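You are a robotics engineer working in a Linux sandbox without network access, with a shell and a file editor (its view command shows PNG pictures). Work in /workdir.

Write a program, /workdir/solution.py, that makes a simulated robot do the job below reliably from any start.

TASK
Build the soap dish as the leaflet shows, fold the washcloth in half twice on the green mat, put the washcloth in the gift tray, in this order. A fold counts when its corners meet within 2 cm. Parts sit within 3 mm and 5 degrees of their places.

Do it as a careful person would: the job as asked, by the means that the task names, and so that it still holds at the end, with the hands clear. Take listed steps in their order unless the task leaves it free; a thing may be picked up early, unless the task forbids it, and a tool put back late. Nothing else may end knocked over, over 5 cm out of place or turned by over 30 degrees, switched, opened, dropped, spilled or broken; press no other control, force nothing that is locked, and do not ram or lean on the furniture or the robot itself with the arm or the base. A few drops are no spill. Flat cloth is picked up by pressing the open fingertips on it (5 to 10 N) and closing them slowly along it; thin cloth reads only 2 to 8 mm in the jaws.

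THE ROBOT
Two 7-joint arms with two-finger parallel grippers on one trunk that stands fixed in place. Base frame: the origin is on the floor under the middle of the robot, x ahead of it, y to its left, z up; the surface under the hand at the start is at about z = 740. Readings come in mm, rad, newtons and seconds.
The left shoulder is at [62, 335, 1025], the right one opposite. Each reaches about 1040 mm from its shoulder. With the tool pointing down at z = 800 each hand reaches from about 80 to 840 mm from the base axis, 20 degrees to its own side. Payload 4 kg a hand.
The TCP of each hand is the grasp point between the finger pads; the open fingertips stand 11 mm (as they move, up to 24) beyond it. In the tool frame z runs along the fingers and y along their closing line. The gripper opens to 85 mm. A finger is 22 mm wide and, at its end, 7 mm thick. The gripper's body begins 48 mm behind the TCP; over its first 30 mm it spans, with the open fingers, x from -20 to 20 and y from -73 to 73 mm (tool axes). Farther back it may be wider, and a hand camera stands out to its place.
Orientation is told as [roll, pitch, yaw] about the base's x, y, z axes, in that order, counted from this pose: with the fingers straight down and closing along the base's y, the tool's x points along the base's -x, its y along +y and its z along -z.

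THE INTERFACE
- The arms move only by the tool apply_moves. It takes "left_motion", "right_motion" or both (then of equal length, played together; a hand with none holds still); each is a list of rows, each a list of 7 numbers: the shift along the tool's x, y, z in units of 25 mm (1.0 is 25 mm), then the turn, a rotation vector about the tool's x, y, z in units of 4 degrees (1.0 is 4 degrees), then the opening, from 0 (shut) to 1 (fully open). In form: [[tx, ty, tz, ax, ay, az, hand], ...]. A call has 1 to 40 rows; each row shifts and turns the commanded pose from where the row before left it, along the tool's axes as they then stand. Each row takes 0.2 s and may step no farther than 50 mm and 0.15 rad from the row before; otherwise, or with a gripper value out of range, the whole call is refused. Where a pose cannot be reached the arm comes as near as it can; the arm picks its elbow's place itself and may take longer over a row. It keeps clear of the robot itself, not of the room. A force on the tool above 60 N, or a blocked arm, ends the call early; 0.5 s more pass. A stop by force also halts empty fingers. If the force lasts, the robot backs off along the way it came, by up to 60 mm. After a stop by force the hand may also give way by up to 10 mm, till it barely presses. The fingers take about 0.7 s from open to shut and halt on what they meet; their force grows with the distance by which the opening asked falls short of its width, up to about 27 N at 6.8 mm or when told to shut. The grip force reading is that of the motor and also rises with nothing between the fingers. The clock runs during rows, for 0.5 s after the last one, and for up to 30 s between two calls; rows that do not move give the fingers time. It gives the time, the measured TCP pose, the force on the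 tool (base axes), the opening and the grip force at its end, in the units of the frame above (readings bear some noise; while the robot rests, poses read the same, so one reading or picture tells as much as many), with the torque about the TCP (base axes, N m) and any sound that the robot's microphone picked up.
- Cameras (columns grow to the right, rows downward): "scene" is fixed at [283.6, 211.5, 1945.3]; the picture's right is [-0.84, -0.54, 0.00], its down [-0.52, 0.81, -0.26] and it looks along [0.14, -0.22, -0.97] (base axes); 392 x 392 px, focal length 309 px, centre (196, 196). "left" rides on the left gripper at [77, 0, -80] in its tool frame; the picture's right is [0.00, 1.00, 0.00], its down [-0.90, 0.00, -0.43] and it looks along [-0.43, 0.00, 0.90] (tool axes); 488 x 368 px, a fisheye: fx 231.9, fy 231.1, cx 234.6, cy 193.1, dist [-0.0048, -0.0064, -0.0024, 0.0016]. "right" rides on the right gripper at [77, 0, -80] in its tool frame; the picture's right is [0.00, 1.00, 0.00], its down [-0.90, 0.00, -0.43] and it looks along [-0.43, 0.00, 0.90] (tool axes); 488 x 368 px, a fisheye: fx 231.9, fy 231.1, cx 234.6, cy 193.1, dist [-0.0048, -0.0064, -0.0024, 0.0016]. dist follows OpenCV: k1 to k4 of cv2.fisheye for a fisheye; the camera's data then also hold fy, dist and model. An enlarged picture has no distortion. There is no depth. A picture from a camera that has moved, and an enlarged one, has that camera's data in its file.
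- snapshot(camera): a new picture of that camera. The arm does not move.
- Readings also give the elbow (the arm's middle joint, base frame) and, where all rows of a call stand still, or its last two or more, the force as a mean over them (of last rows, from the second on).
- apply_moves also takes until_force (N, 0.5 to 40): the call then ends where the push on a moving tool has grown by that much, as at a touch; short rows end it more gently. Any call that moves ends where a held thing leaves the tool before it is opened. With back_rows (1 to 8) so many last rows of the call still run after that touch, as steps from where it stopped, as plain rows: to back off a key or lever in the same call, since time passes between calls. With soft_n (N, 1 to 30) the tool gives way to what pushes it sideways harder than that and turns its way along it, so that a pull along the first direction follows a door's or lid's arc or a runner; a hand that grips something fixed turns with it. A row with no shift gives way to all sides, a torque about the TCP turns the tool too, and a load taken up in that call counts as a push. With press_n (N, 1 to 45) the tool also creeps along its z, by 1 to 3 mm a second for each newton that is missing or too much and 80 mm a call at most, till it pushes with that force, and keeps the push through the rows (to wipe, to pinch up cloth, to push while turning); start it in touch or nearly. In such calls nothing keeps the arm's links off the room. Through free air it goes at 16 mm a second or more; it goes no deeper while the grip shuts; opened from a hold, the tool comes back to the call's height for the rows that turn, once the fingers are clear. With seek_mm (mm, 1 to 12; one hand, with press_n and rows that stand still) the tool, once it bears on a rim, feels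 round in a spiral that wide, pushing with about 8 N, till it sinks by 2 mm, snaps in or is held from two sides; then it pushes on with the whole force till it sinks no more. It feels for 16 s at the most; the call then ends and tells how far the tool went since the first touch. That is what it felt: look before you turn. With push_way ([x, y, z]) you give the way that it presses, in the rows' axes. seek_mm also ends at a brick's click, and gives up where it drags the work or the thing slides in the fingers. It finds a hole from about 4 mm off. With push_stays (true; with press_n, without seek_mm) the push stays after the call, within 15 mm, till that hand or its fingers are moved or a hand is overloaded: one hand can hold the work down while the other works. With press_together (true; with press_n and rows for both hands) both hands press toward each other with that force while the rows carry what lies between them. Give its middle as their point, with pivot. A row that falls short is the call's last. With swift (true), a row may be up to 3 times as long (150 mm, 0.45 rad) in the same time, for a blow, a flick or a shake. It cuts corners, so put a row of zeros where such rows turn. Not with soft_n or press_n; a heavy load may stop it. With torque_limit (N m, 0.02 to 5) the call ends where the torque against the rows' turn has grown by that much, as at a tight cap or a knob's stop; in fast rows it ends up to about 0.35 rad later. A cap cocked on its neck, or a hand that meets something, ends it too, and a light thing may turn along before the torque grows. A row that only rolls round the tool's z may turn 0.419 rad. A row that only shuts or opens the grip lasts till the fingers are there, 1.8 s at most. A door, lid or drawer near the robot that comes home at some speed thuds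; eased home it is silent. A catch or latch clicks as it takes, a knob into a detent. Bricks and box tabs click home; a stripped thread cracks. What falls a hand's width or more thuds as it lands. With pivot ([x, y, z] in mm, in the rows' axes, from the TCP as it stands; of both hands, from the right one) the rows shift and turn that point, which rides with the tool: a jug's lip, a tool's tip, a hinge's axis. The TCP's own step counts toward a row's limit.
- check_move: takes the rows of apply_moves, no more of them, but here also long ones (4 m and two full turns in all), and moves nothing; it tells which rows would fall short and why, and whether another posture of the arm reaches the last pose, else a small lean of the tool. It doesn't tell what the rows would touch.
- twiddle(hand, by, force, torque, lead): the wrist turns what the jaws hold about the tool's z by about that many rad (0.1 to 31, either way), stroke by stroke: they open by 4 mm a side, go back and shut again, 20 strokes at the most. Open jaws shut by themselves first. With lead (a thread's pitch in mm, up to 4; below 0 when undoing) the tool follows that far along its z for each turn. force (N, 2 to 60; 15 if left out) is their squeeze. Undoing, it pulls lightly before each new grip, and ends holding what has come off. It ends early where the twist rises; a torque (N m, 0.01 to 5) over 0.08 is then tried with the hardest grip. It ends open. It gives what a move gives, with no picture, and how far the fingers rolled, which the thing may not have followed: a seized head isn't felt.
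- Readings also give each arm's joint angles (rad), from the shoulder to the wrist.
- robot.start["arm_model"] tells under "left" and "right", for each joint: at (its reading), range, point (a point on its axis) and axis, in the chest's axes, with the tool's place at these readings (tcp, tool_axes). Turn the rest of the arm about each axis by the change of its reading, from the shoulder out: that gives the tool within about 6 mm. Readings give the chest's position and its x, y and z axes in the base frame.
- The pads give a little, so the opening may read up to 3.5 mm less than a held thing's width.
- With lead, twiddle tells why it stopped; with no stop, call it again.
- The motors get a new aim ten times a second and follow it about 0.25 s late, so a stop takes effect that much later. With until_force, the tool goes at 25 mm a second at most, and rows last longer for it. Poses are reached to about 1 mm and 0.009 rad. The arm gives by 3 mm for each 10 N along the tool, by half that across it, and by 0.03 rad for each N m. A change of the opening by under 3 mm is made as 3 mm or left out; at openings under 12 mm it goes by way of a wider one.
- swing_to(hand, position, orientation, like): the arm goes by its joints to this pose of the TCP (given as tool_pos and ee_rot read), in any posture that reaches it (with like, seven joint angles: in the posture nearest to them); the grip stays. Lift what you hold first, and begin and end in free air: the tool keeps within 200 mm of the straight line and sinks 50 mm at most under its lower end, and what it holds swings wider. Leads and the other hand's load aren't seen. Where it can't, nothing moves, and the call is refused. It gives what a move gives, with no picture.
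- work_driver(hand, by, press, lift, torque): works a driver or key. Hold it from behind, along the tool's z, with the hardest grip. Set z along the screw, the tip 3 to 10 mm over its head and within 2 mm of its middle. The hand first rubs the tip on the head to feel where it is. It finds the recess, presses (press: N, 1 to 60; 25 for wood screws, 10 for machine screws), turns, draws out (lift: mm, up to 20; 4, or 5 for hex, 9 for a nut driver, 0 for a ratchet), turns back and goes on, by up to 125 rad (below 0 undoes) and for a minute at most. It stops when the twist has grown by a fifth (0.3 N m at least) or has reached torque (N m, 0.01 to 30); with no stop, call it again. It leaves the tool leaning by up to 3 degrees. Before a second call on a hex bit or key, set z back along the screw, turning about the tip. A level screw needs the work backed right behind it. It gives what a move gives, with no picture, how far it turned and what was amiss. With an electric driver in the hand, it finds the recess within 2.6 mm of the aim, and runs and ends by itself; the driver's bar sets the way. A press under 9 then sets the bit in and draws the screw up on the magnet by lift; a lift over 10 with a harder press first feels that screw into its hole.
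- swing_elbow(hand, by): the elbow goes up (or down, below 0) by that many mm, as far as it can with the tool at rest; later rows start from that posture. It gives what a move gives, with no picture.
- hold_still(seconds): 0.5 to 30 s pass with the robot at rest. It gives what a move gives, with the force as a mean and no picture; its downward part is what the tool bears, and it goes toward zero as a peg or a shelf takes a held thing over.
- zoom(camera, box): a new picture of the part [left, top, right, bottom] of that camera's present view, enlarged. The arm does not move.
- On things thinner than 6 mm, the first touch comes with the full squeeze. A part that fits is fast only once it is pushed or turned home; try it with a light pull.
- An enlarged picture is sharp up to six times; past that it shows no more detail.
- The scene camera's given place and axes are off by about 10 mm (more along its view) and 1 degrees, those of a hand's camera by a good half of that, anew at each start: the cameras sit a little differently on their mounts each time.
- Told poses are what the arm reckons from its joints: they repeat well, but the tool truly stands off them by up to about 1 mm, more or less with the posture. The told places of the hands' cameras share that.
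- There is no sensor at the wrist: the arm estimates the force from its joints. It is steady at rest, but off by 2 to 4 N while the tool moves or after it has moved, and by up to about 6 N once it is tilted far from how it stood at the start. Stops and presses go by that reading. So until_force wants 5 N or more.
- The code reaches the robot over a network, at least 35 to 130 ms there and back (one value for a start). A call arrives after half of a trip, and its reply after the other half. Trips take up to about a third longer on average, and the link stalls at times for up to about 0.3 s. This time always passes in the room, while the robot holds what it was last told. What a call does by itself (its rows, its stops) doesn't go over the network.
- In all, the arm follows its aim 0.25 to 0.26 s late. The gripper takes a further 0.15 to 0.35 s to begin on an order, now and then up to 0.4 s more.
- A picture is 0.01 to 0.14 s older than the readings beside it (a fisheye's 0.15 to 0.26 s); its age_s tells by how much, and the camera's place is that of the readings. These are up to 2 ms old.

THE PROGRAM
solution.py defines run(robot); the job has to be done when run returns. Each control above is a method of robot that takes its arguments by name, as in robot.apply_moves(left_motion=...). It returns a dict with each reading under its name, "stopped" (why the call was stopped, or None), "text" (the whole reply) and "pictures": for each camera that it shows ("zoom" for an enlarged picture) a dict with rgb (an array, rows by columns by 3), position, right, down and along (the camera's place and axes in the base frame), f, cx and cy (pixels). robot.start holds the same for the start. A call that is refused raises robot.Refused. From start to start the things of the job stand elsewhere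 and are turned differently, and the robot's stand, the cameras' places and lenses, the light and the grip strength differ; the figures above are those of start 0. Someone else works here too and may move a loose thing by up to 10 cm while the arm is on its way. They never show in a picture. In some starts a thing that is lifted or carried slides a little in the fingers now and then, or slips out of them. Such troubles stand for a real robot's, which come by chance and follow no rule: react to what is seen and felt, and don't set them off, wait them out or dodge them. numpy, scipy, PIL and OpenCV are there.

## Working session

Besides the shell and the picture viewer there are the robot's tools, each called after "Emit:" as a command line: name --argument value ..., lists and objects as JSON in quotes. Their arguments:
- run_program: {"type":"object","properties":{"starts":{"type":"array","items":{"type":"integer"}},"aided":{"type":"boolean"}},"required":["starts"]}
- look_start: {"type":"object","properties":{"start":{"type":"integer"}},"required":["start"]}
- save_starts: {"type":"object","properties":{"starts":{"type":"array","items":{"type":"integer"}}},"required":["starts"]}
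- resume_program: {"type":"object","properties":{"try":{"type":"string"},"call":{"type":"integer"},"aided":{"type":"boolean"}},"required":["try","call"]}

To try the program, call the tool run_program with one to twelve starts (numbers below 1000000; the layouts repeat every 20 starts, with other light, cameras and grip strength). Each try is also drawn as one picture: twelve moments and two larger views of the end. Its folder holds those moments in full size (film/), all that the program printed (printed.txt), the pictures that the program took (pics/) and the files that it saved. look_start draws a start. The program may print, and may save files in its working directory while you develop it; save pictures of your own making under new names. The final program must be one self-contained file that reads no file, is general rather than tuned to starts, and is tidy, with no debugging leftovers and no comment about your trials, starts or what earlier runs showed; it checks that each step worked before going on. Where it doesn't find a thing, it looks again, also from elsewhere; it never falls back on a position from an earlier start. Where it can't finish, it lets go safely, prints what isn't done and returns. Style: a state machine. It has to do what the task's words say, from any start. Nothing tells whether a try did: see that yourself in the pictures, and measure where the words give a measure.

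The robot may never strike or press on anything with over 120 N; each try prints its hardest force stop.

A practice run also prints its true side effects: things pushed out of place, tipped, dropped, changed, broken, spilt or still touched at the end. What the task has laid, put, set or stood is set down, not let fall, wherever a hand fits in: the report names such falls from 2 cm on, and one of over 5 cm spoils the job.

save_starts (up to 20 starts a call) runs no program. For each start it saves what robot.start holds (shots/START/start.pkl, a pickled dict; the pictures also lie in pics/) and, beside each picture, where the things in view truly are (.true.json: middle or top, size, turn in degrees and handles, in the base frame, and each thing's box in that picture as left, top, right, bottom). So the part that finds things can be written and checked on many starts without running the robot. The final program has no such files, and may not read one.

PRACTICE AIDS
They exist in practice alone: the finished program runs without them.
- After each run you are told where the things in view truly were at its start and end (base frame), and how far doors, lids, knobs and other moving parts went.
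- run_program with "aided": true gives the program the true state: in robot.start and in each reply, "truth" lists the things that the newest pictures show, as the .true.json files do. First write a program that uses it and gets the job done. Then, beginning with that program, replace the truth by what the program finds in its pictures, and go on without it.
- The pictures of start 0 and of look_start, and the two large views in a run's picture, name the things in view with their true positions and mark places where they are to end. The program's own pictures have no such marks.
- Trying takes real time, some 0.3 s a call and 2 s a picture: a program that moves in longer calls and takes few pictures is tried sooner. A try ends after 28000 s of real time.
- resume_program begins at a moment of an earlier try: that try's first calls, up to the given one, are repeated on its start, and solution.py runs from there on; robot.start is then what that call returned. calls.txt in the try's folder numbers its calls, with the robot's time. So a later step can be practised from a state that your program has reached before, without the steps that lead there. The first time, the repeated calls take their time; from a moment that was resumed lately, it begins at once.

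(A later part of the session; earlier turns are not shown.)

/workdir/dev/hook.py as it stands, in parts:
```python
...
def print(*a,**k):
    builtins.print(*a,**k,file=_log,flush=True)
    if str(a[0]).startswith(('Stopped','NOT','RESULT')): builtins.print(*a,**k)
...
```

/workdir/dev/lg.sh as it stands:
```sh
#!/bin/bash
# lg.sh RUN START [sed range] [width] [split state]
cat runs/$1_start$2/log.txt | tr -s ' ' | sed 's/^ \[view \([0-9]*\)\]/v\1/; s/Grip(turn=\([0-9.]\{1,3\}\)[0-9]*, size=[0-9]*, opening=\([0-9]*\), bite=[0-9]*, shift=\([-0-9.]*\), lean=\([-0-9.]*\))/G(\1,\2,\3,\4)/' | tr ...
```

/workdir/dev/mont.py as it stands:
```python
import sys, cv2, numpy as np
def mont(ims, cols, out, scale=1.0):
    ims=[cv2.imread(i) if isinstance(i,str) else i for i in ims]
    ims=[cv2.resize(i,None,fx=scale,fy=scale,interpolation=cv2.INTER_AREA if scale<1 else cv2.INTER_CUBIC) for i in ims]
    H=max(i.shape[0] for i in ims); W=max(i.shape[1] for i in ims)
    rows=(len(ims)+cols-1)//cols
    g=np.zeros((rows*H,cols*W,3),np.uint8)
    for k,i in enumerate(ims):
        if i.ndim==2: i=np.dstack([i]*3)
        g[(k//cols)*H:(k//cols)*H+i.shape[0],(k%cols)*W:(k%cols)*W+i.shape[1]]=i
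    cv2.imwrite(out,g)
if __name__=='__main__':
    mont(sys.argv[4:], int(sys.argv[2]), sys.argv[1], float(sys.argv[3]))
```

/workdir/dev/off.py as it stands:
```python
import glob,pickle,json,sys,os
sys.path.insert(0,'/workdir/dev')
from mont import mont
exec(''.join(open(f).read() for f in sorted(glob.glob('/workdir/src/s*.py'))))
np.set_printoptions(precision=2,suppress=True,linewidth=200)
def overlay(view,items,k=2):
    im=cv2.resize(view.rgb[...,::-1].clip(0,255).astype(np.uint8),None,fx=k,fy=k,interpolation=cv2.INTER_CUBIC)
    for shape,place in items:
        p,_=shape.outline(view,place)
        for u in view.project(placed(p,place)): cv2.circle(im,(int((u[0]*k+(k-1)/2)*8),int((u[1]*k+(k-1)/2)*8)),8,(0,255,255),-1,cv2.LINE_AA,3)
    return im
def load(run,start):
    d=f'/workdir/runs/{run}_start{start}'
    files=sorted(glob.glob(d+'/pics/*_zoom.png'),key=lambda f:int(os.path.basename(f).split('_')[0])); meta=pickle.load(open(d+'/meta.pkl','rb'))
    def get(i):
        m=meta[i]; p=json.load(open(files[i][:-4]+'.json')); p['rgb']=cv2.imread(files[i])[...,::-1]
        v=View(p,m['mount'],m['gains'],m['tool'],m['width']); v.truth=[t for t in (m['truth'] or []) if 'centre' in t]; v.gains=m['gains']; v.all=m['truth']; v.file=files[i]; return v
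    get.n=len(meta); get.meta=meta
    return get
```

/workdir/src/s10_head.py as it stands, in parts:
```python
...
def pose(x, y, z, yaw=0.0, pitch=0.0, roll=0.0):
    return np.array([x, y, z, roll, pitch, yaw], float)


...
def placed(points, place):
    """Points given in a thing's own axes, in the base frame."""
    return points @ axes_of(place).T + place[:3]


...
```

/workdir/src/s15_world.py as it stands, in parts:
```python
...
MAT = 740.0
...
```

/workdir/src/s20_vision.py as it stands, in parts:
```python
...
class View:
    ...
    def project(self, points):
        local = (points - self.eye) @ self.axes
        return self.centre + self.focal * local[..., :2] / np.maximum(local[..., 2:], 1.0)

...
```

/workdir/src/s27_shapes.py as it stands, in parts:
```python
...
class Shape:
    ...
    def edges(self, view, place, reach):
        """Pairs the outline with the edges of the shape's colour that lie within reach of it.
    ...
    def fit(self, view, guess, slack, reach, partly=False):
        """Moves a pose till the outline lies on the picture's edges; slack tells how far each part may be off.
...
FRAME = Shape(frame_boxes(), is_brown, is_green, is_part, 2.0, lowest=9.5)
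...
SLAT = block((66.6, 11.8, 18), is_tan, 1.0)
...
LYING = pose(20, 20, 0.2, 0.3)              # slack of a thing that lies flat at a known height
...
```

```bash
cd /workdir; dev/lg.sh 015 5 '2,5' 800; echo; dev/lg.sh 015 2 '3,12' 900
```

```text
inspect_dish 35.9|v8| frame [ 0.5 0. -0.1] grade 0.97| seated? -65 [ 1. -0.8 0.6] [-0.01 -0. ] 0.47| seated? 65 [0.5 1.7 2.3] [-0.02 0.01] 0.53| TRUE []|find_parts 39.0|v9| tray [0.8 0.7] grade 1.00| parts 7|pick_part 41.9|v10| close 0.98 [ 715.75 -167.78 752.49 0. 0.01 2.96] 9.0 G(0,22,0.0,0.0)| take -0.9 12.2|v11| held [ 0.3 -0.8 -0. ] 0.86|set_slat 50.4|v12| frame [ 0.1 -0. -0. ] grade 0.96|v13| held [-0.5 0.1 -0. ] 0.96| TEST 0 (1.8, 0, 0) 1| short by [-0.3 0.2 0.1]
inspect_dish 59.1|v14| frame [-1.4 0.4 -0.1] grade 0.97| seated? -65 [ 0.4 -0.9 2. ] [-0.02 -0.01] 0.84| seated? 65 [0.4 1.4 2.2] [-0.02 0.01] 0.51| TRUE [([-66, 1, 19], 0)]|find_parts 60.8|v15| tray [-0.2 -0. ] grade 0.99| parts 7|pick_part 63.8|v16| close 0.97 [ 435.53 -203.6 761.02 0. 0.13 3.22] 9.0 G(0,22,0.0,0.0)| take 0.2 12.2|v17| held [-1.8 -0.7 -0.2] 0.82|set_slat 72.0|v18| frame [-0.6 -0.2 0.2] grade 0.97|v19| held [-0.4 0.1 -0. ] 0.80| slipped? [-0.7 0. -0.3] -0.11 0.92| correction [ -1.33 0.22 -25.95 -0. -0. -0. ]| short by [0.4 0.4 5.5] [0.2, -0.4, 0.0]|set_slat 77.4|v20| frame [-0.6 -0.3 0.1] grade 0.97|v21| held [ 0.5 -0. 0. ] 0.87| correction [ -0.35 -0.52 -26.13 -0. 0. 0. ]| short by [0.6 0.1 4.7] [-0.6, -0.3, 0.1]|set_slat 82.6|v22| frame [-0.5 -0.4 0.1] grade 0.95|v23| h
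inspect_dish 95.8|v24| frame [-0.5 -0.6 -0.1] grade 0.98| seated? -65 [ 1. -0.8 0.5] [-0.01 -0. ] 0.47| seated? 65 [0.5 1.5 2.4] [-0.02 0.01] 0.52| TRUE []|find_parts 98.5|v25| tray [ 0.1 -0. ] grade 0.99| parts 7|pick_part 101.4|v26| close 1.00 [ 680.58 -354.45 752.19 0. 0. 2.96] 9.0 G(0,22,0.0,0.0)| take 0.1 12.2|v27| held [ 0.5 -0.1 -0. ] 0.91|set_slat 109.9|v28| frame [0.1 0.1 0. ] grade 0.96|v29| held [-0.6 -0.4 -0. ] 0.97| correction [ 0.44 1.45 -26.06 0. -0.01 -0. ]| short by [0.6 0.2 0.2] [-0.4, -0.4, 0.1]
inspect_dish 118.4|v30| frame [0. 0.1 0. ] grade 0.97| seated? -65 [ 0.1 -1.1 2.8] [-0.02 -0.01] 0.81| seated? 65 [0.9 1.4 2. ] [-0.01 0.01] 0.50| TRUE [([-65, -1, 19], 0)]|find_parts 120.2|v31| tray [ 0. -0.] grade 0.99| parts 7|pick_part 123.1|v32| close 0.97 [ 435.69 -204.03 760.71 0. 0.11 3.21] 9.0 G(0,22,0.0,0.0)| take 0.2 12.2|v33| held [-1.7 -0.5 -0.2] 0.84|set_slat 131.3|v34| frame [-0. 0.1 0.1] grade 0.87|v35| held [0.1 0. 0. ] 0.87| correction [ -0.09 -0.2 -26.15 -0. 0. 0. ]| short by [ 0.1 -0.3 5.6] [-0.6, -0.8, 1.2]|set_slat 136.3|v36| frame [-0.1 -0. 0.1] grade 0.93|v37| held [-0.2 -0.2 0. ] 0.87| correction [ 0.25 0.02 -26.06 -0. 0. 0. ]| short by [0.6 0.3 5.4] [-0.4, -0.1, 2.3]|set_slat 141.5|v38| frame [-0. -0.1 0. ] grade 0.95|v39| held [-0.2 0.4 0. ] 0.86| correction [ -0


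inspect_dish 62.3|v14| frame [ 0.7 0. -0. ] grade 0.99| seated? -65 [-0.4 -1.1 2. ] [-0.02 -0.01] 0.86| seated? 65 [ 0. 0.2 -1.4] [-0. -0.] 0.35| TRUE [([-64, -1, 19], 0)]|find_parts 64.1|v15| tray [-0.2 0. ] grade 1.00| parts 7|pick_part 66.8|v16| close 0.63 [ 426.37 -381.07 758.73 0. -0.05 0.08] 9.0 G(0,22,0.0,0.0)| take 0.2 12.0|v17| held [-8.1 -0.3 0.5] 0.80|set_slat 75.1|v18| frame [ 0.1 0.1 -0. ] grade 0.97|v19| held [0.1 0.2 0. ] 0.87| correction [ -0.27 0.36 -26.97 0. 0. -0. ]| short by [0.4 0.5 1.8] [0.6, 1.2, 2.6]
inspect_dish 82.4|v20| frame [-0.2 0.3 -0. ] grade 0.98| seated? -65 [-0.1 -0.6 0.6] [-0.02 -0. ] 0.89| seated? 65 [ 0. 0.2 -1.5] [-0. -0.] 0.34| TRUE [([-64, 0, 19], 0)]|find_parts 84.2|v21| tray [0. 0.3] grade 1.00| parts 7|pick_part 87.1|v22| close 0.34 [ 429.28 -369.55 735.42 0. -0.07 -0.12] 9.0 G(1.5,77,0.0,-0.5)|find_parts 92.0|v23| tray [-0.2 0. ] grade 1.00| parts 6|pick_part 96.1|v24| close 1.00 [ 729.96 -368.81 751.43 0. -0.02 1.54] 9.0 G(0,22,0.0,0.0)| take 0.3 12.0|v25| held [ 0.3 -1.1 -0. ] 0.97|set_slat 106.6|v26| frame [ 0.6 0.1 -0.1] grade 0.96|v27| held [-0.5 1.3 0. ] 0.94| TEST 1 (0, 1.6, 0) -1| short by [ 0.6 0.3 -0.1]
inspect_dish 116.6|v28| frame [-0.6 1.1 -0. ] grade 0.97| seated? -65 [-0.4 -0.1 1. ] [-0.01 -0. ] 0.91| seated? -39 [-0.7 0.7 -1.3] [0.02 0.01] 0.83| seated? 65 [ 0. 0.2 -1.7] [-0.01 -0. ] 0.35| TRUE [([-39, 0, 19], 0), ([-65, 0, 19], 0)]|find_parts 118.2|v29| tray [ 0.2 -0.1] grade 1.00| parts 6|pick_part 121.1|v30| close 0.17 [ 426.18 -396.93 730.9 0. -0.06 -0.07] 6.0 G(1.5,77,0.0,-0.5)|find_parts 125.8|v31| tray [-0.3 -0.2] grade 1.00| parts 5|pick_part 129.9|v32| close 1.00 [ 540.14 -361.32 750.4 0. -0.04 1.54] 9.0 G(0,22,0.0,0.0)| take 0.4 12.0|v33| held [-0.4 0. -0. ] 0.98|set_slat 140.2|v34| frame [ 0.4 -0. -0.2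] grade 0.94|v35| held [-0.5 0.4 0. ] 0.97| TEST 2 None -1
inspect_dish 148.2|v36| frame [ 0.4 0.1 -0. ] grade 0.98| seated? -65 [-0.3 -0.1 0.9] [-0.01 -0. ] 0.88| seated? -39 [-0.5 0.4 -0.1] [0.02 0.01] 0.89| seated? 65 [ 0. 0.2 -1.4] [-0.01 -0. ] 0.34| TRUE [([-39, 0, 19], 0), ([-65, 0, 19], 0), ([-17, -6, 26], 0)]|find_parts 149.9|v37| tray [0.1 0.1] grade 1.00| parts 6|pick_part 152.9|v38| close 0.83 [ 419.92 -332.49 767.85 0. 0.04 0.26] 9.0 G(0,17,14,0.0)| take 0.4 12.0|v39| held [-0.1 -1.2 -0. ] 0.80|set_slat 161.4|v40| frame [-0. -0.1 -0.1] grade 0.86|v41| held [ 0.1 -0.1 0. ] 0.82| correction [ 0.35 0.22 -25.86 0. 0.01 -0. ]| short by [0.3 0.3 3.3] [1.3, 0.3, 3.0]
inspect_dish 168.8|v42| frame [-0.1 -0.1 0. ] grade 0.98| seated? -65 [-0.3 -0.2 1.1] [-0.01 -0. ] 0.88| seated? -39 [-0.8 0.8 -1.5] [0.03 0.01] 0.81| seated? -13 [ 0.2 0.1 -2.4] [-0.03 -0.01] 0.93| seated? 65 [ 0. 0.2 -1.4] [-0.01 -0. ] 0.35| TRUE [([-39, 0, 19], 0), ([-65, 0, 19], 0), ([-12, 1, 19], 0)]|find_parts 170.4|v43| tray [0.8 0.4] grade 1.00| parts 6|pick_part 173.3|v44| close 0.20 [ 424.46 -395.52 730.12 0. -0.08 -0.12] 6.0 G(1.5,77,0.0,-0.5)|find_parts 178.1|v45| tray [-0.5 -0.4] grade 1.00| parts 4|pick_part 182.2|v46| close 1.00 [ 691.53 -367.36 751.8 0. -0.02 1.54] 9.0 G(0,22,0.0,0.0)| take 0.0 12.0|v47| held [ 0.4 -0.5 -0. ] 1.00|set_slat 192.6|v48| frame [ 0. 0.1 -0.1] grade 0.85|v49| held [-0.5 1.1 0. ] 0.95| TEST 3 (3, 0, 0) -1| short by [-0.6 0.4 3.2]
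inspect_dish 202.3|v50| frame [ 1.9 0.8 -0.1] grade 0.97| seated? -65 [-0.1 -0.5 1.8] [-0.01 -0. ] 0.87| seated? -39 [-0.1 0.2 0.9] [0. 0.] 0.87| seated? -13 [ 0.1 0.2 -2.1] [-0.02 -0.01] 0.90| seated? 13 [-0.5 -0. -1.6] [-0.03 0.01] 1.00| seated? 65 [ 0. 0.2 -1.5] [-0.02 -0. ] 0.34| TRUE [([-39, 1, 19], 0), ([13, 0, 19], 0), ([-65, 1, 19], 0), ([-13, 1, 19], 0)]|find_parts 203.9|v51| tray [-0.3 0.2] grade 1.00| parts 5|pick_part 206.9|v52| close 0.41 [ 430.2 -375.32 737.02 0. -0.02 -0. ] 9.0 G(1.5,77,0.0,-0.5)|find_parts 211.5|v53| tray [ 0. -0.] grade 1.00| parts 4|pick_part 215.6|v54| close 1.00 [ 615.72 -365.03 752.97 0. 0.01 1.54] 9.0 G(0,22,0.0,0.0)| take 0.2 12.0|v55| held [-0.4 0.3 -0. ] 1.00|set_slat 226.0|v56| frame [ 0.1 -0.3 -0. ] grade 0.57|put_aside 230.2| aside [ 573.17 -380.25 781.44 0. -0. 3.1 ]
inspect_dish 238.5|v57| frame [-0. -1.4 -0.1] grade 0.98| seated? -65 [-0. -0.6 1.4] [-0.03 -0. ] 0.86| seated? -39 [-0.2 0.3 0.6] [0. 0.] 0.90| seated? -13 [ 0.2 0.3 -2.3] [-0.03 -0.01] 0.89| seated? 13 [-0.6 -0. -2. ] [-0.03 0.01] 0.99| seated? 65 [ 0. 0.2 -1.4] [-0.03 -0. ] 0.34| TRUE [([-40, 0, 19], 0), ([13, 0, 19], 0), ([-65, 0, 19], 0), ([-12, 1, 19], 0)]|find_parts 240.9|v58| tray [-0.1 -0.2] grade 1.00| parts 4|pick_part 243.9|v59| close 1.00 [ 572.73 -380.7 752.3 0. -0. -0.05] 9.0 G(0,22,0.0,0.0)| take -0.2 12.0|v60| held [-0.1 -0.5 -0. ] 0.96|set_slat 251.9|v61| frame [-0. -0.2 -0.1] grade 0.74|v62| held [ 0.5 -0.4 0. ] 0.96| TEST 4 (0, 0, 0.05) -1| short by [ 0.6 -0.4 5.3]
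inspect_dish 260.1|v63| frame [-0.5 -0.6 -0. ] grade 0.94| seated? -65 [-0.1 -0.6 1.5] [-0.03 -0.01] 0.86| seated? -39 [-0.2 0.2 0.7] [-0. 0.] 0.84| seated? -13 [ 0.2 0.2 -2.4] [-0.03 -0.01] 0.90| seated? 13 [-0.4 -0.3 -2. ] [-0.04 0.01] 1.00| seated? 39 [-0.3 -0.2 -1.2] [ 0.03 -0.01] 0.86| seated? 65 [ 0. 0.2 -1.2] [-0.01 -0. ] 0.35| TRUE [([-39, 0, 19], 0), ([13, -1, 19], 0), ([39, 0, 19], 0), ([-65, 0, 19], 0), ([-12, 0, 19], 0)]|find_parts 261.7|v64| tray [-0. -0.2] grade 1.00| parts 3|pick_part 264.7|v65| close 0.30 [ 419.77 -255.65 731.15 0. -0.15 0.3 ] 6.0 G(1.5,77,0.0,-0.5)|find_parts 269.6|v66| tray [0.1 0.2] grade 1.00| parts 2|pick_part 273.9|v67| close 1.00 [ 653.63 -366.21 753.07 0. 0.01 1.54] 9.0 G(0,22,0.0,0.0)| take 0.2 12.0|v68| held [-0.7 -0.3 -0. ] 1.00|set_slat 284.1|v69| frame [ 0.1 -0. -0. ] grade 0.48|put_aside 288.4| aside [ 653.66 -373.29 781.27 0. 0. 3.11]
inspect_dish 297.4|v70| frame [ 0.5 0.1 -0. ] grade 0.95| seated? -65 [-0.1 -0.7 1.6] [-0.03 -0.01] 0.85| seated? -39 [-0.6 0.7 -1.1] [0.03 0.01] 0.81| seated? -13 [ 0.2 0.2 -2.3] [-0.04 -0.01] 0.96| seated? 13 [-0.5 -0.2 -1.8] [-0.03 0.01] 1.00| seated? 39 [-0.3 -0.2 -1.6] [ 0.03 -0.01] 0.86| seated? 65 [ 0. 0.1 -1. ] [-0.02 -0. ] 0.35| TRUE [([-39, 1, 19], 0), ([13, 0, 19], 0), ([39, 1, 19], 0), ([-65, 1, 19], 0), ([-12, 1, 19], 0)]|find_parts 300.2|v71| tray [-0. -0.] grade 1.00| parts 4|pick_part 303.2|v72| close 0.29 [ 419.16 -254.19 731.93 0. -0.07 0.18] 6.0 G(1.5,77,0.0,-0.5)|find_parts 308.1|v73| tray [0.1 0.3] grade 1.00| parts 3|pick_part 312.4|v74| close 1.00 [ 652.97 -373.28 752.55 0. -0.01 -0.03] 9.0 G(0,22,0.0,0.0)| take 0.3 12.0|v75| held [-0.2 -0.1 -0. ] 0.99|set_slat 320.7|v76| frame [-0.1 -0.1 0. ] grade 0.57|put_aside 323.6| aside [ 594.08 -370.66 781.52 0. 0. 3.11]
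inspect_dish 332.0|v77| frame [-0.1 -0.1 0. ] grade 0.95| seated? -65 [-0.1 -0.6 1.6] [-0.03 -0. ] 0.88| seated? -39 [-0.2 0.3 0.7] [0.01 0. ] 0.88| seated? -13 [ 0.1 0.2 -2.2] [-0.03 -0.01] 0.98| seated? 13 [-0.5 -0.1 -1.8] [-0.03 0.01] 1.00| seated? 39 [-0.1 0. -0.7] [ 0.01 -0. ] 0.93| seated? 65 [ 0. 0.2 -1.4] [-0.01 -0. ] 0.35| TRUE [([-39, 1, 19], 0), ([13, 0, 19], 0), ([39, 1, 19], 0), ([-65, 1, 19], 0), ([-12, 1, 19], 0)]|find_parts 334.6|v78| tray [ 0.1 -0.3] grade 1.00| parts 3|pick_part 337.5|v79| close 0.81 [ 419.18 -382.08 757.74 0. 0.02 3.21] 9.0 G(1.5,75,0.0,0.0)| take 1.1 66.8|v80| held [-0.4 -0.5 -0. ] 0.75| slipped? [ 0. -2. -2.1] 0.01 0.72|set_slat 348.1|v81| frame [0.3 0. 0. ] grade 0.97|v82| held [ 0.1 -0.2 -0. ] 0.74| slipped? [ 0.5 -1.8 -2.1] -0.0 0.70| correction [ 0.35 0.27 -26.66 0. -0. -0. ]| short by [-0.1 -0.1 -0.6] [1.0, 1.6, 2.9]
```

```bash
cd /workdir; cat >> dev/off.py <<'E'
def dbg(v,shape,f,k=2,reach=1.2,im=None):
    if im is None: im=cv2.resize(v.rgb[...,::-1].clip(0,255).astype(np.uint8),None,fx=k,fy=k,interpolation=cv2.INTER_CUBIC)
    r=shape.edges(v,f,reach)
    if r is None: return im
    p,o,e,w,found=r
    for u,ee,ok in zip(v.project(placed(p,f)),e,found):
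        cv2.circle(im,(int(u[0]*k),int(u[1]*k)),2,(0,255,255) if ok else (255,0,0),-1)
        if ok: cv2.circle(im,(int(ee[0]*k),int(ee[1]*k)),1,(0,0,255),-1)
    return im
def true_frame(v):
    fr=[t for t in v.truth if 'frame' in t['name']][0]; return pose(*fr['centre'][:2],MAT,math.radians(fr['yaw']))
E
python3 - <<'E'
import sys; sys.path.insert(0,'dev')
from off import *
g=load('015',2); ims=[]
for i in (56,69):
    v=g(i); f,q=FRAME.fit(v,true_frame(v),LYING,3,True); ims.append(dbg(v,FRAME,f)[100:750])
for i in (41,62):
    v=g(i); t=[t for t in v.truth if t['name']=='wooden slat' and t['centre'][2]>775][0]
    f,q=SLAT.fit(v,pose(*t['centre'],math.radians(t['yaw'])),pose(10,10,0.1,0.1),3,True); print(q); ims.append(dbg(v,SLAT,f)[100:750])
mont(ims,2,'v/a.png',0.75)
E
dev/lg.sh 015 5 '2,30' 2600 | grep -o 'parts [0-9]*\|aside [^|]*' | tr '\n' ' '
```

```text
0.8260869565217391
0.9528301886792453
parts 39 parts 7 parts 60 parts 7 aside 87.6 aside [ 588.91 -332.17 781.8 0. -0.13 2.95] parts 98 parts 7 parts 120 parts 7 aside 146.6 aside [ 620.13 -165.3 781.87 -0. -0.11 2.95] parts 157 parts 7 parts 178 parts 7 aside 204.5 aside [ 589.6 -322.7 782.06 -0. -0.13 2.95] parts 215 parts 7 parts 236 parts 7 parts 242 parts 6 aside 262.5 aside [ 624.79 -339.89 781.53 -0. 0. 2.95] parts 274 parts 7 aside 300.3 aside [ 691.82 -321.66 782.76 -0. -0.13 2.95] parts 312 parts 7 parts 333 parts 7 aside 360.3 aside [ 590.36 -322.88 781.31 0. -0.12 2.95] parts 371 parts 8 parts 377 parts 7 parts 398 parts 7 parts 404 parts 6 aside 434.1 aside [ 630.65 -340.53 760.4 -0. 0.34 2.95] parts 444 parts 6 parts 465 parts 6 parts 471 parts 5 aside 497.8 aside [ 633.92 -157.41 760.68 0.01 0.49 2.96] parts 508 parts 5 
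```

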